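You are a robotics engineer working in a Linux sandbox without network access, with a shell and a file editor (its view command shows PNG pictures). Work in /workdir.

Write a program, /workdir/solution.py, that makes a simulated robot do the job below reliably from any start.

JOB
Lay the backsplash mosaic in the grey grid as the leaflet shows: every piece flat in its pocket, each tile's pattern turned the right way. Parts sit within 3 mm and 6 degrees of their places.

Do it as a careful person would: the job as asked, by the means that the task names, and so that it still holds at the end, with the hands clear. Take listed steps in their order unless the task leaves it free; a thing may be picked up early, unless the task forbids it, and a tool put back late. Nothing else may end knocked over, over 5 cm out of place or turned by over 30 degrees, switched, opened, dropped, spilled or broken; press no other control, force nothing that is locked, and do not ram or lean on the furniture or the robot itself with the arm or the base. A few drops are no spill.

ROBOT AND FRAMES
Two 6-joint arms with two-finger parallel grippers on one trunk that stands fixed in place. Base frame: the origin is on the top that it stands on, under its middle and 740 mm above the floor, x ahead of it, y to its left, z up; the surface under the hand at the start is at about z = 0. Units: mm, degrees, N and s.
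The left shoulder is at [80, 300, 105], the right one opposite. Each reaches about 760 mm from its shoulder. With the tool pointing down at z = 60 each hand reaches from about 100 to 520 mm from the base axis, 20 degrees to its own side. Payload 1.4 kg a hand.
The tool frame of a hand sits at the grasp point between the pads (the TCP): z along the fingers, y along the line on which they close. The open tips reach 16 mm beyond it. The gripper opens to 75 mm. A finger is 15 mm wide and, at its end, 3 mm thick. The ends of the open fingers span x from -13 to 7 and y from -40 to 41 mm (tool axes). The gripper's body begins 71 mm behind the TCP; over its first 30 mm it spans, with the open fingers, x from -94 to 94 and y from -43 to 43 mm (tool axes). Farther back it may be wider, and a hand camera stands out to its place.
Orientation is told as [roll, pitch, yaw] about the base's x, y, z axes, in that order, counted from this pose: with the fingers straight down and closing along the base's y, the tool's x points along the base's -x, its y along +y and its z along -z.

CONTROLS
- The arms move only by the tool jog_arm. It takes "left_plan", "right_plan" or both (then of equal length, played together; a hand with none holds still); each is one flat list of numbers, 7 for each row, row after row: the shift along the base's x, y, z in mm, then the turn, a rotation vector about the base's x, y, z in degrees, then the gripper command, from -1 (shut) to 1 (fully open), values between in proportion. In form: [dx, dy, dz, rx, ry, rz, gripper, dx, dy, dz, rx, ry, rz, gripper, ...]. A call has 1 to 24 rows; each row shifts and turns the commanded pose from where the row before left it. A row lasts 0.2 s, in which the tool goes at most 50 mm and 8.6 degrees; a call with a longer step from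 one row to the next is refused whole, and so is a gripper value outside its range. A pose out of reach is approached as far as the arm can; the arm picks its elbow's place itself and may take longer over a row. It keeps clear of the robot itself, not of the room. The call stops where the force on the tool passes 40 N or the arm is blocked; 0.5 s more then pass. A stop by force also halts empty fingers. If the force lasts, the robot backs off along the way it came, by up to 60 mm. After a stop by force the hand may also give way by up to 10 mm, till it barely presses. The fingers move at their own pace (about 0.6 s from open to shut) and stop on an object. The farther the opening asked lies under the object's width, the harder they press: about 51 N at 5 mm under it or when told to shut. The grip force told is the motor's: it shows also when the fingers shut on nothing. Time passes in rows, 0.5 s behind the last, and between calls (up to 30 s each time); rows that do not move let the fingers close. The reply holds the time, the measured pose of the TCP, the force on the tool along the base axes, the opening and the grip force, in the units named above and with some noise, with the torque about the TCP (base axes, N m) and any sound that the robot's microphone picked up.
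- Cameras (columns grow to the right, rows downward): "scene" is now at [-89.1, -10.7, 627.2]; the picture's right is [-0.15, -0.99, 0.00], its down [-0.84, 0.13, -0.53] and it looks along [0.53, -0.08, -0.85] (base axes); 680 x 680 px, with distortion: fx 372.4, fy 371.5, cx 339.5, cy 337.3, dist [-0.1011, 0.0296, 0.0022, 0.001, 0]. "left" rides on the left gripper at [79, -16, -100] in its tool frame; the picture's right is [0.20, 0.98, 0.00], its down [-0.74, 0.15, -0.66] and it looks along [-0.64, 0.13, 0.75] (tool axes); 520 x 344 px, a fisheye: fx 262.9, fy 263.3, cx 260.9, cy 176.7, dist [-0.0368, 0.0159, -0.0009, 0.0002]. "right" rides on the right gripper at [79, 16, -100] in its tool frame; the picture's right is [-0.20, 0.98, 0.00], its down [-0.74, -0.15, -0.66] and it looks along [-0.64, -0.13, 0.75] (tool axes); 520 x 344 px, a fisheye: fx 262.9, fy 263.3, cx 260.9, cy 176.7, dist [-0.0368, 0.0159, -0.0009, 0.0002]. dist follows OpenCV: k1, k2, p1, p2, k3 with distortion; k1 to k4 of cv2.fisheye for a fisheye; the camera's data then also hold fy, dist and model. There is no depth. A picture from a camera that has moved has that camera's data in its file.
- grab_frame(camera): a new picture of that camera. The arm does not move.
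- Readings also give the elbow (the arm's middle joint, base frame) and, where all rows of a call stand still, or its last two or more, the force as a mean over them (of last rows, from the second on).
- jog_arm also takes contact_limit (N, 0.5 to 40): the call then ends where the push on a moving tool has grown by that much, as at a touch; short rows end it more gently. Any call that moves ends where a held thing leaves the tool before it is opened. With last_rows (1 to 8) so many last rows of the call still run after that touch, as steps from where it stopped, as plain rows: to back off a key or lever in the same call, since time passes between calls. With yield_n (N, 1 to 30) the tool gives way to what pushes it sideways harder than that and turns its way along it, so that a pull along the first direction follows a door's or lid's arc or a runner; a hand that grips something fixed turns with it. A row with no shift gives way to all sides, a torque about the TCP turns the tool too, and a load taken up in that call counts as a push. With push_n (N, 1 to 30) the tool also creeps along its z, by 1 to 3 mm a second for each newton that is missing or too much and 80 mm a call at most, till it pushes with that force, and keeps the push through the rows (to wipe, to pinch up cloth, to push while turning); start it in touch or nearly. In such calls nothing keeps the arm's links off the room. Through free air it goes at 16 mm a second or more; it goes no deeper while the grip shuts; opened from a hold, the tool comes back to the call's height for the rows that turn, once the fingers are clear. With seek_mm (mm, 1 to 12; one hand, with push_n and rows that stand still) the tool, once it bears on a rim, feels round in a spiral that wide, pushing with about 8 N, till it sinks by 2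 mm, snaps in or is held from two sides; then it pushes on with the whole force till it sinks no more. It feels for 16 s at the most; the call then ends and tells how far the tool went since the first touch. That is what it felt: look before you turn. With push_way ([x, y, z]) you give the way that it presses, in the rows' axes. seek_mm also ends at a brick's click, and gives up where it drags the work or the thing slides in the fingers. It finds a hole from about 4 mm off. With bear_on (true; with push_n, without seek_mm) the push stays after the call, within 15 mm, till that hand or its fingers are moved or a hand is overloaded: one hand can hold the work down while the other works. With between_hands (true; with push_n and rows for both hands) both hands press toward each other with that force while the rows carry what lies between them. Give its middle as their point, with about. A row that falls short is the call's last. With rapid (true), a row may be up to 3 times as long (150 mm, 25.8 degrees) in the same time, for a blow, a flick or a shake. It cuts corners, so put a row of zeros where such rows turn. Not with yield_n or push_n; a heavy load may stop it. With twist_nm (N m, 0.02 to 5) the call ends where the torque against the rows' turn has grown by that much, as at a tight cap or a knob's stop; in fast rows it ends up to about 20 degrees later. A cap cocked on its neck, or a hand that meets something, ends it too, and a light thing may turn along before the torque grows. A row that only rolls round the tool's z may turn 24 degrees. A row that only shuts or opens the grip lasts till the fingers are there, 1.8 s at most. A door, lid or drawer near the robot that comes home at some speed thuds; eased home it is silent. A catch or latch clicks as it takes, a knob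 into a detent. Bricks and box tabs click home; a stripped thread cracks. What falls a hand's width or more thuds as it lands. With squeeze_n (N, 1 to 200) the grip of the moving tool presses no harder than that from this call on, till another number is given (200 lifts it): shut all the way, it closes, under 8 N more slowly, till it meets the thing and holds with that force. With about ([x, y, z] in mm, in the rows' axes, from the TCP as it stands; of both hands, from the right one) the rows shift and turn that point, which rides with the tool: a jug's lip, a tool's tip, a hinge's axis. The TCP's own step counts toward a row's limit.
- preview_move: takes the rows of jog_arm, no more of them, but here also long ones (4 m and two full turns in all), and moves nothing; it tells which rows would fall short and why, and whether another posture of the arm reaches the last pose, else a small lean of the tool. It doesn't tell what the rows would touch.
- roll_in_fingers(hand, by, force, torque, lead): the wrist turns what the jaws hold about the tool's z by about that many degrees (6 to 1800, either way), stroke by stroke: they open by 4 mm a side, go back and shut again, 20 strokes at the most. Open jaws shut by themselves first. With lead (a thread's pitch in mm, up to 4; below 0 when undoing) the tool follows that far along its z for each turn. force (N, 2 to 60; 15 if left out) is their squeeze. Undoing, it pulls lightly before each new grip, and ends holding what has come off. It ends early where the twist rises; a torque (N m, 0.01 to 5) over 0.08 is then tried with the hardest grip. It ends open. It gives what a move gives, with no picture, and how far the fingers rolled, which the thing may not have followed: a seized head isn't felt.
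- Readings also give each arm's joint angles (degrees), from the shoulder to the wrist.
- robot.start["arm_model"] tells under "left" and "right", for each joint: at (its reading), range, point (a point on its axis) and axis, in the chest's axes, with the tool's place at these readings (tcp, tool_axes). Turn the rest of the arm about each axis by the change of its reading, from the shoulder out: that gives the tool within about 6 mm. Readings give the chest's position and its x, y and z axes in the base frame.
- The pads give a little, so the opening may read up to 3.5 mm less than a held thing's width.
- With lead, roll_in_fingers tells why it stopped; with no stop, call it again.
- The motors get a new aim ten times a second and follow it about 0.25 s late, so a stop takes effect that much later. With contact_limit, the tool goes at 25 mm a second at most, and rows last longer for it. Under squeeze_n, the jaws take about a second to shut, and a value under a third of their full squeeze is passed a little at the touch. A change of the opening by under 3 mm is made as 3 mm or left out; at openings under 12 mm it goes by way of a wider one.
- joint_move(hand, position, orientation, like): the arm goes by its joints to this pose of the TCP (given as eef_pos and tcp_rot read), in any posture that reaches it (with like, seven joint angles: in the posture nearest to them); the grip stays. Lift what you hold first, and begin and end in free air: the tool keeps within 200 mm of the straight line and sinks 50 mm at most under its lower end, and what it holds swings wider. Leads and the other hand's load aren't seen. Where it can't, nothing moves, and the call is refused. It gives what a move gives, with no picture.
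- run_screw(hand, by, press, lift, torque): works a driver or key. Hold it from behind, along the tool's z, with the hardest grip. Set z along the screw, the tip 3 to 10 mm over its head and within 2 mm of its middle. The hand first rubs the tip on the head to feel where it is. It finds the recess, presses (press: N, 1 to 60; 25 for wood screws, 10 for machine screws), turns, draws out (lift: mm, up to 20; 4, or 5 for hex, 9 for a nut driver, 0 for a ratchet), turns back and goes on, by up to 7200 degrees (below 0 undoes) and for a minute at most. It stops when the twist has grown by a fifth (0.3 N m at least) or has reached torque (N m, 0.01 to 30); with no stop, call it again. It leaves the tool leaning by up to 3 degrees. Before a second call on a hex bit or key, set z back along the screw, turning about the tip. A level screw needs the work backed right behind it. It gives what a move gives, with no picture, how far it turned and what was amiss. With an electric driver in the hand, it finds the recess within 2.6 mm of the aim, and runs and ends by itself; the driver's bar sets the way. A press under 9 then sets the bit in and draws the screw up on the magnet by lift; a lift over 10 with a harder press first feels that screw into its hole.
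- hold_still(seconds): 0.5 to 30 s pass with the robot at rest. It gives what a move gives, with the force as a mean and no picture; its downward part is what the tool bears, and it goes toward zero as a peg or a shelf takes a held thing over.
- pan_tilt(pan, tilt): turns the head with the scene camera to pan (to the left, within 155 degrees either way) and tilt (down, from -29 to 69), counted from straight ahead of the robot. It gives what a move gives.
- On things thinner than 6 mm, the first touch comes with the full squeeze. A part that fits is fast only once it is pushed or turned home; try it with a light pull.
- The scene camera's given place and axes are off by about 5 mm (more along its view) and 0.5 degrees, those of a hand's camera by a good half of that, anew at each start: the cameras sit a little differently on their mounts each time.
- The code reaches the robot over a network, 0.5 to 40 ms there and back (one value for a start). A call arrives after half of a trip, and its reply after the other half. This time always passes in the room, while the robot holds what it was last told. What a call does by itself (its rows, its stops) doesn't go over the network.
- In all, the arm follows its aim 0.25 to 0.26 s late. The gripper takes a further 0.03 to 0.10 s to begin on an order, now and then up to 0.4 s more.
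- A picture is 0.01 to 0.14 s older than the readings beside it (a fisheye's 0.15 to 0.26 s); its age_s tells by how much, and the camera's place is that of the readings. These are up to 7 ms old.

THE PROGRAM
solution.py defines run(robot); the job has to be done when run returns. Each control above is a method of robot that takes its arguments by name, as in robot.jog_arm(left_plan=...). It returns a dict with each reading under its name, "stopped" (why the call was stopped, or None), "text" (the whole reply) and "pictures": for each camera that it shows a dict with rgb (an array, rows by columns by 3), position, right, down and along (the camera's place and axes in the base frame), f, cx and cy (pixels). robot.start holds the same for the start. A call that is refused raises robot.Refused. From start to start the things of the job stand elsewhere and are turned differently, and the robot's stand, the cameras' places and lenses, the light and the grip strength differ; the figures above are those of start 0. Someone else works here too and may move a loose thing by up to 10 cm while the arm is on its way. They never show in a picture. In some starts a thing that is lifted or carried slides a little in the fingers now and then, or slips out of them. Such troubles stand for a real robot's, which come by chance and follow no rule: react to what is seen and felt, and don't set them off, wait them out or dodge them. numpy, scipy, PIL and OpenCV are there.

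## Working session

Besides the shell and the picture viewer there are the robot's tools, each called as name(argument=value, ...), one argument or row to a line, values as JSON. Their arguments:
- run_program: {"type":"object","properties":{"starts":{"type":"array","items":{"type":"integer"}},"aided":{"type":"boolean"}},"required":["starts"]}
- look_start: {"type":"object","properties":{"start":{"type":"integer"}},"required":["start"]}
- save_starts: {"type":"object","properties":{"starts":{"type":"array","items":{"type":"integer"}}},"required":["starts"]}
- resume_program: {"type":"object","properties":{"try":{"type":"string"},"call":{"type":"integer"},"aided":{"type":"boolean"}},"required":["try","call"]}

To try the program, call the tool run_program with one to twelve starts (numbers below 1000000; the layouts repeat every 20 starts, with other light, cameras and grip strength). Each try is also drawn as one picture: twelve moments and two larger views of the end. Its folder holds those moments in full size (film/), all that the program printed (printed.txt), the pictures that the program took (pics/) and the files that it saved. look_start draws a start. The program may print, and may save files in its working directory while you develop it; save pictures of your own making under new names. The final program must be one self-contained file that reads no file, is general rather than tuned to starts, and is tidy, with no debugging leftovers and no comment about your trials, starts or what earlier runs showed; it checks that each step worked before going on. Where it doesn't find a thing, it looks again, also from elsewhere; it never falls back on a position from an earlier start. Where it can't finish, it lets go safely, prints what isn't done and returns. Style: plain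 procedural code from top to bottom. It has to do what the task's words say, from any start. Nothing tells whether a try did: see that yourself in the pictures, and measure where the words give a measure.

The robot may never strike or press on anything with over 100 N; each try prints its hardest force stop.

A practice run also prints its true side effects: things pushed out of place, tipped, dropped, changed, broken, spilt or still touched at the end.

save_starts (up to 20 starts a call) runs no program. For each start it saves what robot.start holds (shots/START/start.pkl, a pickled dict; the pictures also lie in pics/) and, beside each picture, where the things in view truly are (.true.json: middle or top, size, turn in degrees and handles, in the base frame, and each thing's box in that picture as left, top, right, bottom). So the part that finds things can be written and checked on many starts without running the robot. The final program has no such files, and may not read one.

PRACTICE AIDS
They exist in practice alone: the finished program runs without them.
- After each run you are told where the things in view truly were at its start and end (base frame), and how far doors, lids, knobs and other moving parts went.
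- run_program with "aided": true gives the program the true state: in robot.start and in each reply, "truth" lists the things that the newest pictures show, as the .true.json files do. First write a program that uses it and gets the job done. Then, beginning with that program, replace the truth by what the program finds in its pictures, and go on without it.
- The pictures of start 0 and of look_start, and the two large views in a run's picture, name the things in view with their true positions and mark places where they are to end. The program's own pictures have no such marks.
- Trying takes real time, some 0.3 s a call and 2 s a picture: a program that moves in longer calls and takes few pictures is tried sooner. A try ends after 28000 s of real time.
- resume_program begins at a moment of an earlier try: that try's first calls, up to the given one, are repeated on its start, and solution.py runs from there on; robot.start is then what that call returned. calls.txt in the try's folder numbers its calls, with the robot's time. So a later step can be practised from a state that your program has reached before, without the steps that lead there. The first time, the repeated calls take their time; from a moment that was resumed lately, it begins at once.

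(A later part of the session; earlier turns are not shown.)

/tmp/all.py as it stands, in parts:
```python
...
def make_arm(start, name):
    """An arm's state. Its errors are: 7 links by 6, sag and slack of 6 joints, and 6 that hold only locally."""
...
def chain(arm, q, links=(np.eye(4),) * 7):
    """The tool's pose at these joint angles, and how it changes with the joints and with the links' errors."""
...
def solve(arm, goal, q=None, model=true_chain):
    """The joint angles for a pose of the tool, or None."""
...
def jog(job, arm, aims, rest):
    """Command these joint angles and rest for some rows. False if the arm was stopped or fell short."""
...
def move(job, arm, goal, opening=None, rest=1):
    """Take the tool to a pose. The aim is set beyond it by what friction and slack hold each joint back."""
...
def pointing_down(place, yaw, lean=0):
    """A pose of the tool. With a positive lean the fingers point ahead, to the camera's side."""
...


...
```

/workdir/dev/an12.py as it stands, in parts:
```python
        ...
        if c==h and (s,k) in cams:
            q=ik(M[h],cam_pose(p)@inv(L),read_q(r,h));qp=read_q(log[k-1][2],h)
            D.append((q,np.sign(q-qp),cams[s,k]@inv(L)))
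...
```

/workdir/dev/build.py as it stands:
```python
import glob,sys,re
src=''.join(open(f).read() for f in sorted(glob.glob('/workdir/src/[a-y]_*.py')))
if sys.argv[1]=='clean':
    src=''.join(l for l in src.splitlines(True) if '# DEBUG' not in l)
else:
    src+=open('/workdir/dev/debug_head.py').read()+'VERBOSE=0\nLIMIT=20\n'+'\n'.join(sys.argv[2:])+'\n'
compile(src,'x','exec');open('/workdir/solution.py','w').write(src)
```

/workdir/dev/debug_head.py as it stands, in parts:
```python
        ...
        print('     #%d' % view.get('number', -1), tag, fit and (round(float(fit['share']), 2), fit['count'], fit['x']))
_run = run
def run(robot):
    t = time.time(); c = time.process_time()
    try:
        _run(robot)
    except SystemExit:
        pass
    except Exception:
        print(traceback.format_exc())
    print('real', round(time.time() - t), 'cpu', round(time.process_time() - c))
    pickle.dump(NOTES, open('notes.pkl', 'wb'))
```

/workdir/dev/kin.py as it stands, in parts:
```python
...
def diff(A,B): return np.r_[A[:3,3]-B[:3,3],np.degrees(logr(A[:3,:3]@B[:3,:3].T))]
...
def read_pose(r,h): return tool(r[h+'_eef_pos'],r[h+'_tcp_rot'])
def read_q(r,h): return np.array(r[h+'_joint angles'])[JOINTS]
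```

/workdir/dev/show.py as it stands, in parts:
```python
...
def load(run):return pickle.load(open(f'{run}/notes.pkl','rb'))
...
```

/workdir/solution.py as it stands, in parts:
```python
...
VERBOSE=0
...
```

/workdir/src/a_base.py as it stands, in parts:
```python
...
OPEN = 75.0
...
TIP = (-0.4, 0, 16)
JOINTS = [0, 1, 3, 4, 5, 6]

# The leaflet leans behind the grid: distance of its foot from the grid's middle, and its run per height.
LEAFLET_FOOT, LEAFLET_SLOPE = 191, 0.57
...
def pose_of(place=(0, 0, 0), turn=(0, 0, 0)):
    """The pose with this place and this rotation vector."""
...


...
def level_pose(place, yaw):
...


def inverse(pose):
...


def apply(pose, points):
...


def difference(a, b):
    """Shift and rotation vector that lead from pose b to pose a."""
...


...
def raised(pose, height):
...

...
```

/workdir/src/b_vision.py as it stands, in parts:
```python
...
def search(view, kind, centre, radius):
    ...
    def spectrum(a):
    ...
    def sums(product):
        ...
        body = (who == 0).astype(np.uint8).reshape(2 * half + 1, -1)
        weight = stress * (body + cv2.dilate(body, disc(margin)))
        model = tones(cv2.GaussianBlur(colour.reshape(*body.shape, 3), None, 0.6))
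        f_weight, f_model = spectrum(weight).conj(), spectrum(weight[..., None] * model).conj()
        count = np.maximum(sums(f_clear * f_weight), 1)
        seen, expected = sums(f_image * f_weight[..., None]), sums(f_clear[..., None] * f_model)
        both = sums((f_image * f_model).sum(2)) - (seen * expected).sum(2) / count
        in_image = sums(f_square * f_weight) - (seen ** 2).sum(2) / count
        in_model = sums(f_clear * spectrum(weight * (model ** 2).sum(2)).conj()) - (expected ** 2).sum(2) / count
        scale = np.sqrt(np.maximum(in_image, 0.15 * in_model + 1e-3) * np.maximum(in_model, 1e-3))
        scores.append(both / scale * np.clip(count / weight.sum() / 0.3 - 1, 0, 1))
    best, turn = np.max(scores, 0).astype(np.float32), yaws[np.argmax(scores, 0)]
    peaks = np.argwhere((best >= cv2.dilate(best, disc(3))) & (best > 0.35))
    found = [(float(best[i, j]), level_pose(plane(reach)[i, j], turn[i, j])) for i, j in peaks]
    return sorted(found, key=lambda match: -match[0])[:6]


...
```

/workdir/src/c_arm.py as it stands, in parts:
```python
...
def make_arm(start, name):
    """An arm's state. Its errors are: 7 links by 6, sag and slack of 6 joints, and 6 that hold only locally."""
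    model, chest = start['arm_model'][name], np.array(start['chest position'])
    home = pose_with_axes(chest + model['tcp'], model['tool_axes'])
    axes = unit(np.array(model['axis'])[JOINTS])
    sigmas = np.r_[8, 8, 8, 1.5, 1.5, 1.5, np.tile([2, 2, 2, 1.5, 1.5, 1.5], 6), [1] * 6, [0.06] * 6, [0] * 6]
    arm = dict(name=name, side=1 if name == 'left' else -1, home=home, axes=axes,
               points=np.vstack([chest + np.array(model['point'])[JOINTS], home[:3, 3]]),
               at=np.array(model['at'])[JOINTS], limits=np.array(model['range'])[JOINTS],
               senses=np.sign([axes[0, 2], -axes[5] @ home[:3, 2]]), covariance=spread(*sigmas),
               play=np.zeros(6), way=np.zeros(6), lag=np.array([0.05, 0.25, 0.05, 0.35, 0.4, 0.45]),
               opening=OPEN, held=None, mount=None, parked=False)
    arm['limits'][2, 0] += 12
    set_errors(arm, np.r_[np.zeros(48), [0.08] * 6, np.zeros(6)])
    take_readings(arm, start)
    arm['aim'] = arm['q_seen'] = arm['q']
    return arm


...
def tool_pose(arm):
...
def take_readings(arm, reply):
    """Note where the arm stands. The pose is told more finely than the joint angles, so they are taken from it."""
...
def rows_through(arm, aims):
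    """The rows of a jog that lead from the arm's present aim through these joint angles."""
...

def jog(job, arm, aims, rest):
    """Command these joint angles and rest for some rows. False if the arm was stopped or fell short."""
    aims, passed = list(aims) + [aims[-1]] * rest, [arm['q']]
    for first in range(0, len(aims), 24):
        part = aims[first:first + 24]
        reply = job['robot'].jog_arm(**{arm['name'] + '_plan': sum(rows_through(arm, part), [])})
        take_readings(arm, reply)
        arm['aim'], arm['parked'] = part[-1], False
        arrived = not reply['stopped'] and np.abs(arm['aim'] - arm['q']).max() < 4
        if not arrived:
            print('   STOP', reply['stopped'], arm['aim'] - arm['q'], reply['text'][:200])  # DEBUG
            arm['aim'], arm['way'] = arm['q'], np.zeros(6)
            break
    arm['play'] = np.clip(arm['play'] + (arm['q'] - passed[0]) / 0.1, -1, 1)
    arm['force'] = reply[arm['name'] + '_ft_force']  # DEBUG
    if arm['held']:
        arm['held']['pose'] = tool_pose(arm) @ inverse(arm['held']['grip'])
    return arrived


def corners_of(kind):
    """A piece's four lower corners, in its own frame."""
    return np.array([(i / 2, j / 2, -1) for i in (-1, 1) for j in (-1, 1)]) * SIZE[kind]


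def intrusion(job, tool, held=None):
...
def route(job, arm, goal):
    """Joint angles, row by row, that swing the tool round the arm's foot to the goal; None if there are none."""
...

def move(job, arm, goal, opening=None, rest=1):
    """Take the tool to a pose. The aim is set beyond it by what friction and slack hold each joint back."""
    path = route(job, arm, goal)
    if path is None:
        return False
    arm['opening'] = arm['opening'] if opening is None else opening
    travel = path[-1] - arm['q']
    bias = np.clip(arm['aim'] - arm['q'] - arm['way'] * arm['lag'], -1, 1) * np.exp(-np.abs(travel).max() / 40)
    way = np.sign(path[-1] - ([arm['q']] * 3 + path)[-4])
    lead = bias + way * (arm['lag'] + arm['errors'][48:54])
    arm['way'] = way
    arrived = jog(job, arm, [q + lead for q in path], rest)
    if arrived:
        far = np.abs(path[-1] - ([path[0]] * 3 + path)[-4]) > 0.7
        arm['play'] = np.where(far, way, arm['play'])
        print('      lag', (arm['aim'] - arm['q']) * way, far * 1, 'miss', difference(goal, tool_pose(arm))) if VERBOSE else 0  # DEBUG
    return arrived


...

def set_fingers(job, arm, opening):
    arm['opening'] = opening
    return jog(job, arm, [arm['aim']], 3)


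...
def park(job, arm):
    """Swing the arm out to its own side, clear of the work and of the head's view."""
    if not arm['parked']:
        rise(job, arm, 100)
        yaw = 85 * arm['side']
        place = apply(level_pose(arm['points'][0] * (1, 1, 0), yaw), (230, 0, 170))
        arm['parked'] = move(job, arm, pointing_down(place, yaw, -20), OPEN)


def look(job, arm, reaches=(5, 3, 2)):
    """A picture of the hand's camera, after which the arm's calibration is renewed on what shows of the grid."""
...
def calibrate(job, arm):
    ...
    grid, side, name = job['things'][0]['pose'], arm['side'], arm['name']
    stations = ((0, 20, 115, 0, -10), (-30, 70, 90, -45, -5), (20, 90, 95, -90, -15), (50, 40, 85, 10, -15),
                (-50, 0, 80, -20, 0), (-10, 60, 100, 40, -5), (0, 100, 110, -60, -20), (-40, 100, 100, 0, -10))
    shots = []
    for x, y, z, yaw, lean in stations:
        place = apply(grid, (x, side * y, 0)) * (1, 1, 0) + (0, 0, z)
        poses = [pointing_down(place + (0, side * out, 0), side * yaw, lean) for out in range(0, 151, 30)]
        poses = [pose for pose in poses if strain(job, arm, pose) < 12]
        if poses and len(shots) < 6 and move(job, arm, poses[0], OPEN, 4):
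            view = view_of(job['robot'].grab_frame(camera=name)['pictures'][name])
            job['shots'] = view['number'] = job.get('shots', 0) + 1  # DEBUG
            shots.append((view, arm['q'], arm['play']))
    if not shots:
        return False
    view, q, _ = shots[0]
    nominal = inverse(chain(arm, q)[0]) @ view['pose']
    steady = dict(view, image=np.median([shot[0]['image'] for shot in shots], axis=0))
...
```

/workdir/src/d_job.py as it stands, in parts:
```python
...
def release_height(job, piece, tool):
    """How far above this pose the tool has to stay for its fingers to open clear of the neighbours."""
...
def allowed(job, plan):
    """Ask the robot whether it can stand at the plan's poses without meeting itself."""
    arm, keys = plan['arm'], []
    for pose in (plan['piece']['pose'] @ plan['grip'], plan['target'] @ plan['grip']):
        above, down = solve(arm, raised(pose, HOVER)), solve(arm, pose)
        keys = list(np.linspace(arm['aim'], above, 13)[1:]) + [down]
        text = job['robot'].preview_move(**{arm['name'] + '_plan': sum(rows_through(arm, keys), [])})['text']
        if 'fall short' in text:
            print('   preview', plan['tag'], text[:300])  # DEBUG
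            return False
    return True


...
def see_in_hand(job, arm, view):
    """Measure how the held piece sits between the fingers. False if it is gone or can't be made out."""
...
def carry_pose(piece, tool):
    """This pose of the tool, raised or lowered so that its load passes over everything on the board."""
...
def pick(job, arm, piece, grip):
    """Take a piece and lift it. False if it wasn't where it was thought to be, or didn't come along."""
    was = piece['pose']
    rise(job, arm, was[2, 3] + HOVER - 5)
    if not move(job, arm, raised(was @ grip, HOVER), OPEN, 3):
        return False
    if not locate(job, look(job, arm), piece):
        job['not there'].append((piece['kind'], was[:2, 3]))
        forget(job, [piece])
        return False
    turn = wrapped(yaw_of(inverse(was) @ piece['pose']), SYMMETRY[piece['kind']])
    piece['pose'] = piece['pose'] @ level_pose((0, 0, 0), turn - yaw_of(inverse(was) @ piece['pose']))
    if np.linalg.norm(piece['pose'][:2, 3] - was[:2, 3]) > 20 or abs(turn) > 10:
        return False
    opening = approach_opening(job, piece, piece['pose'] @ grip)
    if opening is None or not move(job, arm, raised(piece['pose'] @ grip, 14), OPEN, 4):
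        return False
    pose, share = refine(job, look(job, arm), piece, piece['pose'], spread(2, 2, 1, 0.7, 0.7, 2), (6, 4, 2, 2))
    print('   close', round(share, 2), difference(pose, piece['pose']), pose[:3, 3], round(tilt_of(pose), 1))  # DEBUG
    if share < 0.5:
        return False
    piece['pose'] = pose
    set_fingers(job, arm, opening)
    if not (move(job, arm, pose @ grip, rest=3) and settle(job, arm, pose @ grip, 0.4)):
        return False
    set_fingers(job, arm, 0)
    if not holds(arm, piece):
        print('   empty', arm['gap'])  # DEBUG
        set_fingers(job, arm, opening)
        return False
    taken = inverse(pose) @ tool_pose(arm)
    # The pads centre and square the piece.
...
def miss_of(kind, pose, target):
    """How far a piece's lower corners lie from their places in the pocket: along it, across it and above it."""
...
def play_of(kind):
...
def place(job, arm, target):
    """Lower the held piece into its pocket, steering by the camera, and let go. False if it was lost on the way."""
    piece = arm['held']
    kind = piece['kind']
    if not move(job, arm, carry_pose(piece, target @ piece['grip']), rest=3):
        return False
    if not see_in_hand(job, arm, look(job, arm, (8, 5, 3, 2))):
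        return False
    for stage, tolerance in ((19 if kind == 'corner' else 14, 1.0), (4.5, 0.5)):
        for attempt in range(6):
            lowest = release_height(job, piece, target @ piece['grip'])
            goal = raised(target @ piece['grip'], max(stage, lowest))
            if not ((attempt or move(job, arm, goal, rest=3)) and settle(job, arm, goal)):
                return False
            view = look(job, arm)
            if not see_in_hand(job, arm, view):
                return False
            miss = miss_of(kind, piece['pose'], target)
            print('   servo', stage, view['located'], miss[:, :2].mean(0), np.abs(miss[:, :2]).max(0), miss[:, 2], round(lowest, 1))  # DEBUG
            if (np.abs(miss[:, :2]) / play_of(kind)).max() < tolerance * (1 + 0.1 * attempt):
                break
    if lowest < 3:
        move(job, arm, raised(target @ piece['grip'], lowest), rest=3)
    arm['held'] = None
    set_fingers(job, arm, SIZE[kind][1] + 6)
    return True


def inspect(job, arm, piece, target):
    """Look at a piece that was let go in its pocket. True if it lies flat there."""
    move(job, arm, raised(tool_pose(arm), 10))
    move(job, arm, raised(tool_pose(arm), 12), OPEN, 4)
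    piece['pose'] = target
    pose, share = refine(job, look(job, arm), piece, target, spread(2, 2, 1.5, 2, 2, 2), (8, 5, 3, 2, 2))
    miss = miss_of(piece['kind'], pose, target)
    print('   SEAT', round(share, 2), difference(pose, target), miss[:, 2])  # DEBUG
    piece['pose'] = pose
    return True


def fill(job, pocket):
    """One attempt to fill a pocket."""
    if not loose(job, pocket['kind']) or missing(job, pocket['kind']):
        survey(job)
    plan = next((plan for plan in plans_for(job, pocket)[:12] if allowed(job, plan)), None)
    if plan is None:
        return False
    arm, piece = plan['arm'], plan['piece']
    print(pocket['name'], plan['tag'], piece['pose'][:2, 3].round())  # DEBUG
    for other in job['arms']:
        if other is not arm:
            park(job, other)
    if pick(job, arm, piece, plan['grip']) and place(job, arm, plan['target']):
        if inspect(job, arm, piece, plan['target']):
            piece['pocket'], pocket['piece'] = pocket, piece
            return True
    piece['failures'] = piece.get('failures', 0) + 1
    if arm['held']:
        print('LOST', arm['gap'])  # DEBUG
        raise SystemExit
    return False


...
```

View /workdir/pics/a.png

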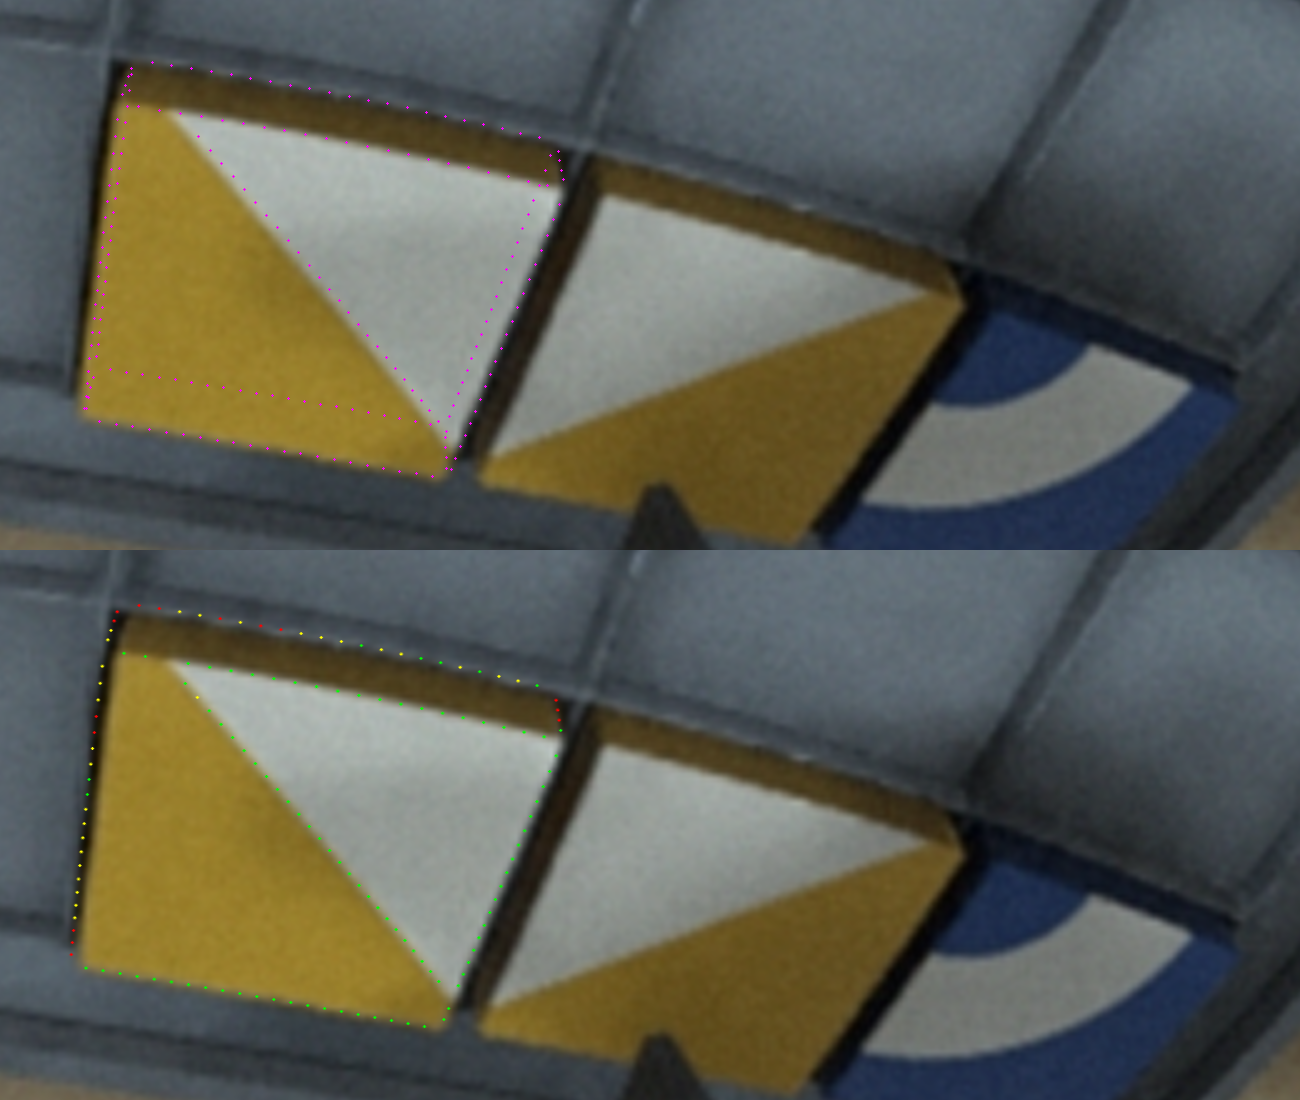

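```bash
cd /workdir && sed -i 's/BOARD, STAND, FLOOR, RIM = 12.0, 19.0, 13.5, 21.0/BOARD, STAND, FLOOR, RIM = 12.0, 19.0, 16.0, 21.0/; s/LEAFLET_FOOT, LEAFLET_SLOPE = 190, 0.57/LEAFLET_FOOT, LEAFLET_SLOPE = 191, 0.57/' src/a_base.py && cat > /tmp/exp.py <<'EOF'
def _run(robot):
    job = {'robot': robot, 'arms': [make_arm(robot.start, name) for name in ('left', 'right')], 'not there': [],
           'things': [dict(kind='grid', pose=pose_of((1000, 0, 0)))]}
    arm = job['arms'][1]; log = []; rng = np.random.default_rng(0)
    def go(tag, aims, rest):
        jog(job, arm, aims, rest); log.append((tag, aims[-1].copy(), arm['q'].copy()))
    move(job, arm, pointing_down((300, -120, 70), 20, 0), OPEN, 5)
    q0 = arm['aim'].copy()
    for j, st in enumerate([0.05, 0.1, 0.1, 0.2, 0.2, 0.2]):
        if j in (0, 1, 2, 3):
            for k in [1, 2, 3, 4, 5, 6, 7, 8, 7, 6, 5, 4, 3, 2, 1, 0, -1, -2]:
                go(('step', j), [q0 + np.eye(6)[j] * st * k], 3)
    lag = np.array([0.05, 0.25, 0.1, 0.35, 0.4, 0.45])
    J = chain(arm, q0)[1]
    for i in range(14):
        q = q0 + np.linalg.solve(J, np.r_[rng.uniform(-1.5, 1.5, 3), rng.uniform(-.3, .3, 3)])
        go('dither', [q + (lag + 0.15) * a for a in (1.6, -1.3, 1.0, -0.8, 0.6, -0.4) for _ in range(2)] + [q], 4)
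    up = np.linalg.solve(J, [0, 0, 5, 0, 0, 0]); back = np.sign(up) * np.maximum(np.abs(up), 2 * lag + 0.2)
    for i in range(14):
        q = q0 + np.linalg.solve(J, np.r_[rng.uniform(-1.5, 1.5, 3), rng.uniform(-.3, .3, 3)])
        go('again', [q + back * a for a in (1, 1, 1, 0.6, 0.3, 0.1)] + [q], 4)
        go('wait', [q], 4)
    pickle.dump((log, J), open('exp.pkl', 'wb'))
EOF
python3 dev/build.py debug "$(cat /tmp/exp.py)"
```

```text
(no output)
```

run_program(
  starts=[0],
)

```text
start 0: the program ran to its end; ended at 214 s after 115 calls; force stops 0; side effects: none; picture: runs/007_start0/film.png
truly, at the start (base frame, mm): blue tile middle [180.0, 125.0, 24.0], turned -93.0 degrees; yellow tile middle [180.0, -335.0, 24.0], turned -178.0 degrees; yellow tile middle [265.0, 205.0, 24.0], turned -89.0 degrees; blue tile middle [180.0, -255.0, 24.0], turned -92.0 degrees; green tile middle [350.0, -255.0, 24.0], turned -87.0 degrees; red tile middle [265.0, -335.0, 24.0], turned 93.0 degrees; red tile middle [350.0, 205.0, 24.0], turned -2.0 degrees; green tile middle [265.0, -255.0, 24.0], turned 89.0 degrees; blue tile middle [180.0, 205.0, 24.0], turned -177.0 degrees; yellow tile middle [265.0, 125.0, 24.0], turned -1.0 degrees; yellow tile middle [350.0, -335.0, 24.0], turned 179.0 degrees; blue tile middle [350.0, 125.0, 24.0], turned 88.0 degrees; long border strip middle [285.0, 330.0, 27.0], turned 0.0 degrees; short border strip middle [285.0, 280.0, 27.0], turned 0.0 degrees; long border strip middle [285.0, -460.0, 27.0], turned 0.0 degrees; short border strip middle [285.0, -410.0, 27.0], turned 0.0 degrees
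truly, at the end (base frame, mm): blue tile middle [180.0, 125.0, 24.0], turned -93.0 degrees; yellow tile middle [180.0, -335.0, 24.0], turned -178.0 degrees; yellow tile middle [265.0, 205.0, 24.0], turned -89.0 degrees; blue tile middle [180.0, -255.0, 24.0], turned -92.0 degrees; green tile middle [350.0, -255.0, 24.0], turned -87.0 degrees; red tile middle [265.0, -335.0, 24.0], turned 93.0 degrees; red tile middle [350.0, 205.0, 24.0], turned -2.0 degrees; green tile middle [265.0, -255.0, 24.0], turned 89.0 degrees; blue tile middle [180.0, 205.0, 24.0], turned -177.0 degrees; yellow tile middle [265.0, 125.0, 24.0], turned -1.0 degrees; yellow tile middle [350.0, -335.0, 24.0], turned 179.0 degrees; blue tile middle [350.0, 125.0, 24.0], turned 88.0 degrees; long border strip middle [285.0, 330.0, 27.0], turned 0.0 degrees; short border strip middle [285.0, 280.0, 27.0], turned 0.0 degrees; long border strip middle [285.0, -460.0, 27.0], turned 0.0 degrees; short border strip middle [285.0, -410.0, 27.0], turned 0.0 degrees
real 169 cpu 0
```

```bash
cd /workdir && python3 - <<'EOF'
import pickle,numpy as np
np.set_printoptions(precision=2,suppress=True,linewidth=190)
log,J=pickle.load(open('runs/007_start0/exp.pkl','rb'))
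q0=log[0][1]
for j in range(4):
    L=[l for l in log if l[0]==('step',j)]
    print(j,'aim',np.array([l[1][j]-q0[j] for l in L]));
    for k in range(6):print('   q',k,np.array([l[2][k]-q0[k] for l in L]))
for tag in('dither','again','wait'):
    E=np.array([l[2]-l[1] for l in log if l[0]==tag]);C=E@J.T
    print(tag,'joint mean',E.mean(0),'sd',E.std(0),'cart',C.mean(0),C.std(0))
EOF
tail -3 runs/007_start0/calls.txt; sed -n 10,14p runs/007_start0/calls.txt
```

```text
0 aim [ 0.    0.05  0.1   0.15  0.2   0.25  0.3   0.35  0.3   0.25  0.2   0.15  0.1   0.05  0.   -0.05 -0.1  -0.15]
   q 0 [0.14 0.14 0.14 0.24 0.24 0.37 0.38 0.39 0.39 0.34 0.32 0.32 0.25 0.18 0.18 0.12 0.12 0.1 ]
   q 1 [0.26 0.26 0.24 0.2  0.2  0.23 0.26 0.26 0.19 0.22 0.25 0.25 0.27 0.22 0.22 0.22 0.15 0.15]
   q 2 [-0.1  -0.1  -0.07  0.07  0.07 -0.04 -0.1  -0.13 -0.07 -0.09 -0.15 -0.15 -0.18 -0.13 -0.13 -0.14 -0.06 -0.09]
   q 3 [0.45 0.45 0.45 0.34 0.34 0.42 0.45 0.48 0.4  0.39 0.42 0.42 0.43 0.43 0.43 0.43 0.33 0.36]
   q 4 [-0.16 -0.16 -0.16 -0.16 -0.16 -0.16 -0.16 -0.16 -0.14 -0.14 -0.14 -0.14 -0.14 -0.14 -0.14 -0.14 -0.11 -0.11]
   q 5 [-0.31 -0.31 -0.31 -0.1  -0.1  -0.18 -0.17 -0.16 -0.16 -0.21 -0.23 -0.23 -0.2  -0.17 -0.17 -0.13 -0.13 -0.15]
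1 aim [ 0.1  0.2  0.3  0.4  0.5  0.6  0.7  0.8  0.7  0.6  0.5  0.4  0.3  0.2  0.1  0.  -0.1 -0.2]
   q 0 [ 0.09  0.12  0.06  0.04  0.05  0.12  0.03  0.03 -0.   -0.01  0.04  0.04  0.01  0.1   0.11  0.16  0.06  0.16]
   q 1 [ 0.17  0.14  0.23  0.22  0.23  0.27  0.32  0.29  0.43  0.45  0.31  0.34  0.31  0.32  0.35  0.36  0.31 -0.01]
   q 2 [-0.11  0.09  0.06  0.09  0.28  0.26  0.34  0.38  0.29  0.27  0.25  0.21  0.2   0.1   0.04  0.01 -0.29  0.01]
   q 3 [0.36 0.29 0.23 0.2  0.1  0.09 0.04 0.03 0.08 0.09 0.05 0.06 0.1  0.09 0.12 0.15 0.09 0.01]
   q 4 [-0.11 -0.14 -0.14 -0.14 -0.16 -0.16 -0.19 -0.19 -0.22 -0.22 -0.16 -0.16 -0.16 -0.14 -0.14 -0.14 -0.13 -0.1 ]
   q 5 [-0.16 -0.13 -0.19 -0.21 -0.2  -0.13 -0.22 -0.22 -0.25 -0.26 -0.21 -0.21 -0.14 -0.15 -0.14 -0.19 -0.19 -0.19]
2 aim [ 0.1  0.2  0.3  0.4  0.5  0.6  0.7  0.8  0.7  0.6  0.5  0.4  0.3  0.2  0.1  0.  -0.1 -0.2]
   q 0 [-0.06 -0.06 -0.12 -0.07 -0.12 -0.18 -0.14 -0.14 -0.09 -0.22  0.05  0.05  0.04 -0.03 -0.07 -0.15  0.07  0.07]
   q 1 [-0.03 -0.06  0.03  0.05 -0.02  0.06  0.04  0.06  0.07  0.08  0.03  0.05  0.06  0.12  0.06  0.08  0.03  0.11]
   q 2 [ 0.33  0.37  0.3   0.47  0.72  0.68  0.68  0.96  0.9   0.68  0.75  0.52  0.48  0.27  0.19  0.18  0.18 -0.2 ]
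   q 3 [-0.01 -0.02  0.06  0.09  0.01  0.06  0.08  0.09  0.14  0.15  0.06  0.04  0.07  0.12  0.04  0.04  0.02  0.09]
   q 4 [-0.18 -0.18 -0.21 -0.16 -0.19 -0.22 -0.22 -0.2  -0.2  -0.24 -0.12 -0.16 -0.16 -0.14 -0.18 -0.18 -0.06 -0.1 ]
   q 5 [-0.21 -0.21 -0.17 -0.12 -0.17 -0.23 -0.19 -0.19 -0.14 -0.27 -0.2  -0.2  -0.21 -0.18 -0.22 -0.2  -0.18 -0.18]
3 aim [ 0.2  0.4  0.6  0.8  1.   1.2  1.4  1.6  1.4  1.2  1.   0.8  0.6  0.4  0.2  0.  -0.2 -0.4]
   q 0 [ 0.09  0.17  0.1  -0.09 -0.14 -0.12 -0.11 -0.08 -0.07 -0.15 -0.1  -0.17  0.02  0.08  0.06 -0.02 -0.07 -0.07]
   q 1 [-0.02  0.03  0.03  0.09 -0.03  0.02  0.05  0.04  0.06  0.11  0.07  0.11  0.05  0.01  0.23  0.18  0.22  0.15]
   q 2 [ 0.08  0.03  0.06  0.03  0.18  0.11  0.08  0.08  0.07  0.05  0.08 -0.   -0.03 -0.1  -0.31 -0.11 -0.16 -0.13]
   q 3 [0.04 0.16 0.14 0.49 0.46 0.89 0.89 0.99 1.   0.96 0.88 0.91 0.91 0.83 0.91 0.44 0.46 0.27]
   q 4 [-0.13 -0.06 -0.06 -0.16 -0.16 -0.17 -0.17 -0.2  -0.2  -0.2  -0.17 -0.17 -0.15 -0.09 -0.12 -0.14 -0.14 -0.18]
   q 5 [-0.16 -0.18 -0.15 -0.24 -0.19 -0.17 -0.16 -0.23 -0.22 -0.2  -0.15 -0.22 -0.13 -0.17 -0.19 -0.17 -0.12 -0.22]
dither joint mean [ 0.08  0.13 -0.04 -0.01  0.05  0.  ] sd [0.06 0.07 0.14 0.14 0.05 0.1 ] cart [-0.05  0.3  -0.52 -0.09  0.04  0.07] [0.4  0.36 0.62 0.06 0.08 0.07]
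again joint mean [ 0.16 -0.07  0.07  0.23  0.4   0.69] sd [0.06 0.13 0.12 0.1  0.09 0.11] cart [-1.09 -0.52  0.17 -0.45 -0.04 -0.53] [0.25 0.29 0.31 0.1  0.11 0.11]
wait joint mean [ 0.16 -0.06  0.08  0.24  0.39  0.69] sd [0.06 0.12 0.11 0.08 0.09 0.1 ] cart [-1.16 -0.54  0.1  -0.46 -0.01 -0.53] [0.26 0.3  0.31 0.1  0.1  0.11]
113 210.0 s jog_arm
114 212.7 s jog_arm
115 214.2 s jog_arm
10 16.1 s jog_arm
11 17.4 s jog_arm
12 18.8 s jog_arm
13 20.1 s jog_arm
14 21.4 s jog_arm
```

```bash
cd /workdir && sed -e 's/q=ik(M\[h\],cam_pose(p)@inv(L),read_q(r,h));/q=read_q(r,h);/' -e '/x\[:42\].reshape/d' dev/an12.py > /tmp/an13.py && python3 /tmp/an13.py; echo; python3 dev/an12.py | grep -v '^\[\['; python3 - <<'EOF'
import sys;sys.path.insert(0,'/workdir/dev')
from vis import *
M,truth,log=pickle.load(open(f'/workdir/runs/005_start0/log.pkl','rb'))
E=np.array([diff(read_pose(r,c),fk(M[c],read_q(r,c))) for t,c,r,p in log if c=='right']);print(E.mean(0),E.std(0))
E=np.array([ik(M[c],read_pose(r,c),read_q(r,c))-read_q(r,c) for t,c,r,p in log if c=='right']);print(E.mean(0),E.std(0))
EOF
```

```text
0 left 0 [0.81 0.86 0.44 0.1  0.12 0.21] from5 [0.98 1.74 0.67 0.21 0.2  0.27] [ 0.  -0.1 -0.  -0.8 -0.6  0. ]
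0 left 0.1 [0.39 0.62 0.26 0.09 0.07 0.13] from5 [1.01 1.29 0.4  0.17 0.21 0.16] [ 0.  -0.4  0.2 -0.8 -0.4  0.1]
0 right 0 [0.58 0.49 0.29 0.12 0.1  0.11] from5 [0.97 0.88 0.29 0.14 0.14 0.19] [ 0.  -0.2  0.1 -0.9 -1.2 -0.1]
0 right 0.1 [0.42 0.25 0.27 0.08 0.06 0.09] from5 [0.76 0.63 0.5  0.14 0.18 0.1 ] [ 0.  -0.2  0.1 -0.2 -0.6 -0.2]
9 left 0 [0.91 0.66 0.42 0.12 0.07 0.17] from5 [0.93 1.48 0.51 0.29 0.12 0.25] [ 0.  -0.1 -0.4 -0.7 -1.1  0.1]
9 left 0.1 [0.57 0.52 0.29 0.12 0.08 0.09] from5 [1.59 1.19 0.44 0.22 0.15 0.1 ] [ 0.  -0.4 -0.2 -0.7 -0.8  0.1]
9 right 0 [0.56 0.48 0.22 0.11 0.12 0.1 ] from5 [1.03 1.   0.47 0.14 0.24 0.18] [ 0.  -0.2  0.1 -0.7 -1.3 -0. ]
9 right 0.1 [0.31 0.35 0.17 0.06 0.08 0.07] from5 [0.45 1.28 0.68 0.09 0.15 0.17] [ 0.  -0.2  0.1 -0.1 -0.8 -0.1]
13 left 0 [0.83 0.8  0.38 0.07 0.15 0.12] from5 [1.03 1.81 1.16 0.07 0.39 0.14] [ 0.  -0.1 -0.1 -0.9 -0.8  0. ]
13 left 0.1 [0.45 0.92 0.32 0.09 0.13 0.13] from5 [1.77 2.17 0.98 0.12 0.32 0.16] [ 0.  -0.3 -0.1 -0.8 -0.4  0.1]
13 right 0 [0.59 0.57 0.21 0.09 0.06 0.16] from5 [1.06 0.9  0.36 0.13 0.06 0.18] [ 0.  -0.3 -0.  -0.9 -1.2  0. ]
13 right 0.1 [0.44 0.21 0.18 0.06 0.07 0.11] from5 [0.74 0.48 0.53 0.17 0.18 0.12] [ 0.  -0.3  0.1 -0.3 -0.7  0. ]

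0 left 0 [0.92 0.68 0.38 0.07 0.12 0.2 ] from5 [1.03 1.79 0.8  0.16 0.18 0.26] [ 0.  -0.1 -0.3 -0.7 -0.6 -0. ]
0 left 0.1 [0.47 0.6  0.28 0.08 0.04 0.12] from5 [0.95 1.43 0.5  0.12 0.18 0.19] [ 0.  -0.3 -0.1 -0.7 -0.5  0. ]
0 right 0 [0.61 0.56 0.25 0.11 0.07 0.13] from5 [1.07 1.05 0.31 0.11 0.15 0.21] [ 0.  -0.2  0.1 -1.  -1.3 -0.1]
0 right 0.1 [0.39 0.2  0.17 0.06 0.05 0.08] from5 [0.77 0.68 0.39 0.09 0.13 0.14] [ 0.  -0.2  0.2 -0.3 -0.7 -0.2]
9 left 0 [0.72 0.58 0.25 0.11 0.09 0.19] from5 [0.97 1.42 0.55 0.24 0.13 0.24] [ 0.  -0.1 -0.4 -0.6 -1.   0.1]
9 left 0.1 [0.7  0.5  0.21 0.12 0.06 0.1 ] from5 [1.56 1.49 0.34 0.17 0.14 0.1 ] [ 0.  -0.4 -0.2 -0.6 -0.7  0.1]
9 right 0 [0.57 0.41 0.2  0.1  0.11 0.1 ] from5 [1.   1.02 0.43 0.09 0.18 0.2 ] [ 0.  -0.2  0.1 -0.8 -1.4  0. ]
9 right 0.1 [0.4  0.26 0.14 0.04 0.04 0.08] from5 [0.71 1.05 0.54 0.09 0.13 0.17] [ 0.  -0.2  0.1 -0.1 -0.9 -0. ]
13 left 0 [0.71 0.82 0.27 0.04 0.14 0.13] from5 [1.06 1.87 0.77 0.14 0.32 0.15] [ 0.  -0.2 -0.1 -0.7 -0.7  0. ]
13 left 0.1 [0.67 0.87 0.25 0.1  0.13 0.12] from5 [1.65 2.17 0.56 0.14 0.36 0.17] [ 0.  -0.4 -0.1 -0.6 -0.3  0.1]
13 right 0 [0.61 0.64 0.13 0.11 0.08 0.17] from5 [1.18 0.88 0.39 0.1  0.14 0.18] [ 0.  -0.2  0.2 -0.9 -1.3  0. ]
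13 right 0.1 [0.42 0.22 0.09 0.05 0.08 0.11] from5 [0.75 0.46 0.67 0.18 0.16 0.16] [ 0.  -0.2  0.3 -0.3 -0.8 -0. ]
[-0.01 -0.01  0.05 -0.   -0.   -0.01] [0.18 0.21 0.19 0.05 0.05 0.05]
[ 0.   -0.   -0.01  0.01  0.    0.01] [0.04 0.05 0.05 0.06 0.04 0.04]
```

```bash
cd /workdir && python3 - <<'EOF'
import re
s=open('src/c_arm.py').read()
a=s.index("def move(job");b=s.index("def set_fingers")
s=s[:a]+'''def move(job, arm, goal, opening=None, rest=0):
    """Take the tool to a pose, to within a millimetre or two."""
    path = route(job, arm, goal)
    if path is None:
        return False
    arm['opening'] = arm['opening'] if opening is None else opening
    last_leg = path[-1] - ([arm['q']] * 3 + path)[-4]
    lead = arm['bias'] * 0.5 + np.clip(last_leg / 0.3, -1, 1) * LAG
    return jog(job, arm, [q + lead for q in path], rest)


def settle(job, arm, goal, within=0.45):
    """Come down onto a pose close by. The joints always come from the same side, so friction always costs the same."""
    q = solve(arm, goal, arm['q'])
    if q is None:
        return False
    by_joints = chain(arm, q)[1]
    up = np.linalg.solve(by_joints, (0, 0, 4, 0, 0, 0))
    way = -np.sign(up)
    # The foot and the wrist come from opposite sides, so that the tool hardly strays sideways.
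    way[[0, 4, 5]] = 1, -np.sign(by_joints[:3, 0] @ by_joints[:3, 4]), 1
    back = -way * np.maximum(np.abs(up), 2 * LAG + 0.2)
    for attempt in range(4):
        aim = q + way * (LAG + arm['errors'][48:54]) + arm['bias']
        if not jog(job, arm, [aim + share * back for share in (1, 1, 0.6, 0.25, 0)], 2):
            return False
        arm['play'] = way
        error = difference(goal, tool_pose(arm))
        print('      settle', error, arm['bias']) if VERBOSE else 0  # DEBUG
        arm['bias'] = np.clip(arm['bias'] + 0.6 * np.linalg.solve(by_joints, error), -0.8, 0.8)
        if np.abs(error / (1, 1, 1.4, 0.8, 0.8, 0.8)).max() < within * (1 + 0.15 * attempt):
            break
    return True


'''+s[b:]
s=s.replace("""play=np.zeros(6), way=np.zeros(6), lag=np.array([0.05, 0.25, 0.05, 0.35, 0.4, 0.45]),
               opening""","play=np.zeros(6), bias=np.zeros(6), opening")
s=s.replace("arm['aim'], arm['way'] = arm['q'], np.zeros(6)","arm['aim'] = arm['q']")
a=s.index("def jog(job");b=s.index("def corners_of")
s=s[:a]+'''def jog(job, arm, aims, rest):
    """Command these joint angles and rest for some rows. False if the arm was stopped or fell short."""
    aims = list(aims) + [aims[-1]] * rest
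    for first in range(0, len(aims), 24):
        part = aims[first:first + 24]
        reply = job['robot'].jog_arm(**{arm['name'] + '_plan': sum(rows_through(arm, part), [])})
        before = arm['q']
        take_readings(arm, reply)
        arrived = not reply['stopped'] and np.abs(part[-1] - arm['q']).max() < 4
        print('   STOP', reply['stopped'], part[-1] - arm['q']) if not arrived else 0  # DEBUG
        arm['force'] = reply[arm['name'] + '_ft_force']  # DEBUG
        # The slack in each joint lies to the side that the joint last came from.
        for q in part if arrived else ():
            follower = np.clip(before, q - 1.5 * LAG, q + 1.5 * LAG)
            arm['play'], before = np.clip(arm['play'] + (follower - before) / 0.1, -1, 1), follower
        arm['play'] = np.clip(arm['play'] + (arm['q'] - before) / 0.3, -1, 1)
        arm['aim'], arm['parked'] = part[-1] if arrived else arm['q'], False
        if not arrived:
            break
    if arm['held']:
        arm['held']['pose'] = tool_pose(arm) @ inverse(arm['held']['grip'])
    return arrived


'''+s[b:]
s=s.replace("""        yaw = 85 * arm['side']
        place = apply(level_pose(arm['points'][0] * (1, 1, 0), yaw), (230, 0, 170))
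        arm['parked'] = move(job, arm, pointing_down(place, yaw, -20), OPEN)""","""        yaw = 110 * arm['side']
        place = apply(level_pose(arm['points'][0] * (1, 1, 0), yaw), (300, 0, 170))
        arm['parked'] = move(job, arm, pointing_down(place, yaw, -20), OPEN)""")
s=s.replace("return jog(job, arm, [arm['aim']], 3)","return jog(job, arm, [arm['aim']], 2)")
s=s.replace("move(job, arm, poses[0], OPEN, 4)","move(job, arm, poses[0], OPEN, 3)")
open('src/c_arm.py','w').write(s)
s=open('src/a_base.py').read()
s=s.replace("JOINTS = [0, 1, 3, 4, 5, 6]\n","JOINTS = [0, 1, 3, 4, 5, 6]\nLAG = np.array([0.07, 0.22, 0.1, 0.33, 0.4, 0.55])  # by how much friction holds each joint back\n")
open('src/a_base.py','w').write(s)
s=open('src/b_vision.py').read()
s=s.replace("""        in_model = sums(f_clear * spectrum(weight * (model ** 2).sum(2)).conj()) - (expected ** 2).sum(2) / count
        scale = np.sqrt(np.maximum(in_image, 0.15 * in_model + 1e-3) * np.maximum(in_model, 1e-3))
""","""        in_model = sums(f_clear * spectrum(weight * (model ** 2).sum(2)).conj()) - (expected ** 2).sum(2) / count
        in_model = np.maximum(in_model, 0.1)
        scale = np.sqrt(np.maximum(in_image, 0.15 * in_model) * in_model)
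""")
open('src/b_vision.py','w').write(s)
s=open('src/d_job.py').read()
s=s.replace("""    arm, keys = plan['arm'], []
""","""    arm = plan['arm']
    for other in job['arms']:
        if other is not arm:
            park(job, other)
""").replace("""    for other in job['arms']:
        if other is not arm:
            park(job, other)
    if pick(""","    if pick(")
s=s.replace("""    if not (move(job, arm, pose @ grip, rest=3) and settle(job, arm, pose @ grip, 0.4)):""","""    if not settle(job, arm, pose @ grip, 0.6):""")
s=s.replace("    set_fingers(job, arm, opening)\n    if not settle","    arm['opening'] = opening\n    if not settle")
s=s.replace("HOVER), OPEN, 3)","HOVER), OPEN, 1)").replace("14), OPEN, 4)","14), OPEN, 2)").replace("12), OPEN, 4)","12), OPEN, 2)")
a=s.index("    if not move(job, arm, carry_pose(piece, target");b=s.index("    arm['held'] = None")
s=s[:a]+'''    target = target @ pose_of(OFFSETS.pop(0)) if OFFSETS else target  # DEBUG
    if not move(job, arm, carry_pose(piece, target @ piece['grip']), rest=1):
        return False
    if not see_in_hand(job, arm, look(job, arm, (8, 5, 3, 2))):
        return False
    over = 19 if kind == 'corner' else 14
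    if not (move(job, arm, raised(target @ piece['grip'], over), rest=2) and see_in_hand(job, arm, look(job, arm))):
        return False
    for attempt in range(6):
        lowest = release_height(job, piece, target @ piece['grip'])
        if not settle(job, arm, raised(target @ piece['grip'], max(4, lowest))):
            return False
        view = look(job, arm)
        if not see_in_hand(job, arm, view):
            return False
        miss = miss_of(kind, piece['pose'], target)
        print('   servo', view['located'], miss[:, :2].mean(0), np.abs(miss[:, :2]).max(0), miss[:, 2], round(lowest, 1))  # DEBUG
        if (np.abs(miss[:, :2]) / play_of(kind)).max() < 0.55 * (1 + 0.1 * attempt):
            break
'''+s[b:]
open('src/d_job.py','w').write(s)
s=open('dev/build.py').read().replace("LIMIT=20\\n","LIMIT=20\\nOFFSETS=[]\\n");open('dev/build.py','w').write(s)
s=open('dev/debug_head.py').read()
s=s.replace("""_run = run
""","""_run = run
_print = print
LOG = open('log.txt', 'w')
def print(*a):
    _print(*a, file=LOG, flush=True)
""").replace("        print(traceback.format_exc())","        print(traceback.format_exc()); _print(traceback.format_exc()[-600:])").replace("    print('real'","    _print('real'")
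open('dev/debug_head.py','w').write(s)
EOF
python3 dev/build.py debug VERBOSE=1 "OFFSETS=[(1.5,0,0),(2,0,0),(-2.5,0,0),(0,3,0),(1.2,1.2,0),(1.8,0,0),(0,0,0),(0,2.2,0),(0,0,0),(0,0,0),(0,0,0),(0,0,0),(0,0,0),(2.2,0,0),(0,0,0),(0,-1.5,0),(0,0,0),(0,0,0),(2.5,0,0),(0,3,0)]" "
_r1=_run
def _run(robot):
    try: _r1(robot)
    finally:
        for pan in (-110,110):
            robot.pan_tilt(pan=pan,tilt=40);robot.hold_still(seconds=0.5);robot.grab_frame(camera='scene')
"
```

```text
(no output)
```

run_program(
  starts=[0,2],
)

```text
start 0: the program ran to its end; ended at 493 s after 290 calls; force stops 0; side effects: tile is still touched; picture: runs/008_start0/film.png
truly, at the start (base frame, mm): blue tile middle [180.0, 125.0, 24.0], turned -93.0 degrees; yellow tile middle [180.0, -335.0, 24.0], turned -178.0 degrees; yellow tile middle [265.0, 205.0, 24.0], turned -89.0 degrees; blue tile middle [180.0, -255.0, 24.0], turned -92.0 degrees; green tile middle [350.0, -255.0, 24.0], turned -87.0 degrees; red tile middle [265.0, -335.0, 24.0], turned 93.0 degrees; red tile middle [350.0, 205.0, 24.0], turned -2.0 degrees; green tile middle [265.0, -255.0, 24.0], turned 89.0 degrees; blue tile middle [180.0, 205.0, 24.0], turned -177.0 degrees; yellow tile middle [265.0, 125.0, 24.0], turned -1.0 degrees; yellow tile middle [350.0, -335.0, 24.0], turned 179.0 degrees; blue tile middle [350.0, 125.0, 24.0], turned 88.0 degrees; long border strip middle [285.0, 330.0, 27.0], turned 0.0 degrees; short border strip middle [285.0, 280.0, 27.0], turned 0.0 degrees; long border strip middle [285.0, -460.0, 27.0], turned 0.0 degrees; short border strip middle [285.0, -410.0, 27.0], turned 0.0 degrees
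truly, at the end (base frame, mm): blue tile middle [334.0, -144.0, 23.0], turned 90.0 degrees; blue tile middle [180.0, -255.0, 24.0], turned -92.0 degrees; green tile middle [350.0, -255.0, 24.0], turned -87.0 degrees; red tile middle [285.0, -40.0, 21.0], turned 180.0 degrees; red tile middle [303.0, -89.0, 27.0], turned 1.0 degrees; green tile middle [287.0, 13.0, 23.0], turned 2.0 degrees; yellow tile middle [356.0, -90.0, 24.0], turned 95.0 degrees; yellow tile middle [336.0, -40.0, 21.0], turned -180.0 degrees; blue tile middle [337.0, 23.0, 23.0], turned 180.0 degrees; long border strip middle [285.0, 330.0, 27.0], turned 0.0 degrees; long border strip middle [285.0, -460.0, 27.0], turned 0.0 degrees; short border strip middle [285.0, -410.0, 27.0], turned 0.0 degrees; setting grid middle [285.0, -66.0, 16.0], turned -90.0 degrees; tile kit board middle [285.0, -65.0, 10.0], turned -90.0 degrees; tile leaflet middle [567.0, -95.0, 133.0], turned -91.0 degrees; purple t-shirt middle [239.0, -657.0, 43.0], its own corners (two of the hem, then the upper outer ends) [[245.0, -752.0, 3.0], [219.0, -648.0, 2.0], [367.0, -738.0, 12.0], [178.0, -727.0, 1.0]], the middle of its top edge [269.0, -548.0, 5.0], 12% lying open
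real 758 cpu 18

start 2: the program ran to its end; ended at 743 s after 447 calls; force stops 0; side effects: tile is still touched; picture: runs/008_start2/film.png
truly, at the start (base frame, mm): blue tile middle [230.0, 75.0, 24.0], turned -93.0 degrees; yellow tile middle [230.0, -385.0, 24.0], turned -178.0 degrees; yellow tile middle [315.0, 155.0, 24.0], turned -89.0 degrees; blue tile middle [230.0, -305.0, 24.0], turned -92.0 degrees; green tile middle [400.0, -305.0, 24.0], turned -87.0 degrees; red tile middle [315.0, -385.0, 24.0], turned 93.0 degrees; red tile middle [400.0, 155.0, 24.0], turned -2.0 degrees; green tile middle [315.0, -305.0, 24.0], turned 89.0 degrees; blue tile middle [230.0, 155.0, 24.0], turned -177.0 degrees; yellow tile middle [315.0, 75.0, 24.0], turned -1.0 degrees; yellow tile middle [400.0, -385.0, 24.0], turned 179.0 degrees; blue tile middle [400.0, 75.0, 24.0], turned 88.0 degrees; long border strip middle [335.0, 280.0, 27.0], turned 0.0 degrees; short border strip middle [335.0, 230.0, 27.0], turned 0.0 degrees; long border strip middle [335.0, -510.0, 27.0], turned 0.0 degrees; short border strip middle [335.0, -460.0, 27.0], turned 0.0 degrees
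truly, at the end (base frame, mm): blue tile middle [388.0, -36.0, 21.0], turned 180.0 degrees; yellow tile middle [287.0, -87.0, 23.0], turned -90.0 degrees; yellow tile middle [315.0, 155.0, 24.0], turned -89.0 degrees; blue tile middle [387.0, -192.0, 21.0], turned 90.0 degrees; green tile middle [336.0, -192.0, 21.0], turned -180.0 degrees; red tile middle [336.0, -88.0, 21.0], turned 180.0 degrees; red tile middle [400.0, 155.0, 24.0], turned -2.0 degrees; green tile middle [338.0, -35.0, 23.0], turned 2.0 degrees; blue tile middle [230.0, 155.0, 24.0], turned -177.0 degrees; yellow tile middle [388.0, -140.0, 21.0], turned 90.0 degrees; yellow tile middle [387.0, -88.0, 21.0], turned 180.0 degrees; blue tile middle [284.0, -192.0, 22.0], turned 0.0 degrees; long border strip middle [335.0, 280.0, 27.0], turned 0.0 degrees; short border strip middle [335.0, 230.0, 27.0], turned 0.0 degrees; long border strip middle [335.0, -510.0, 27.0], turned 0.0 degrees; short border strip middle [335.0, -460.0, 27.0], turned 0.0 degrees
real 1075 cpu 74
```

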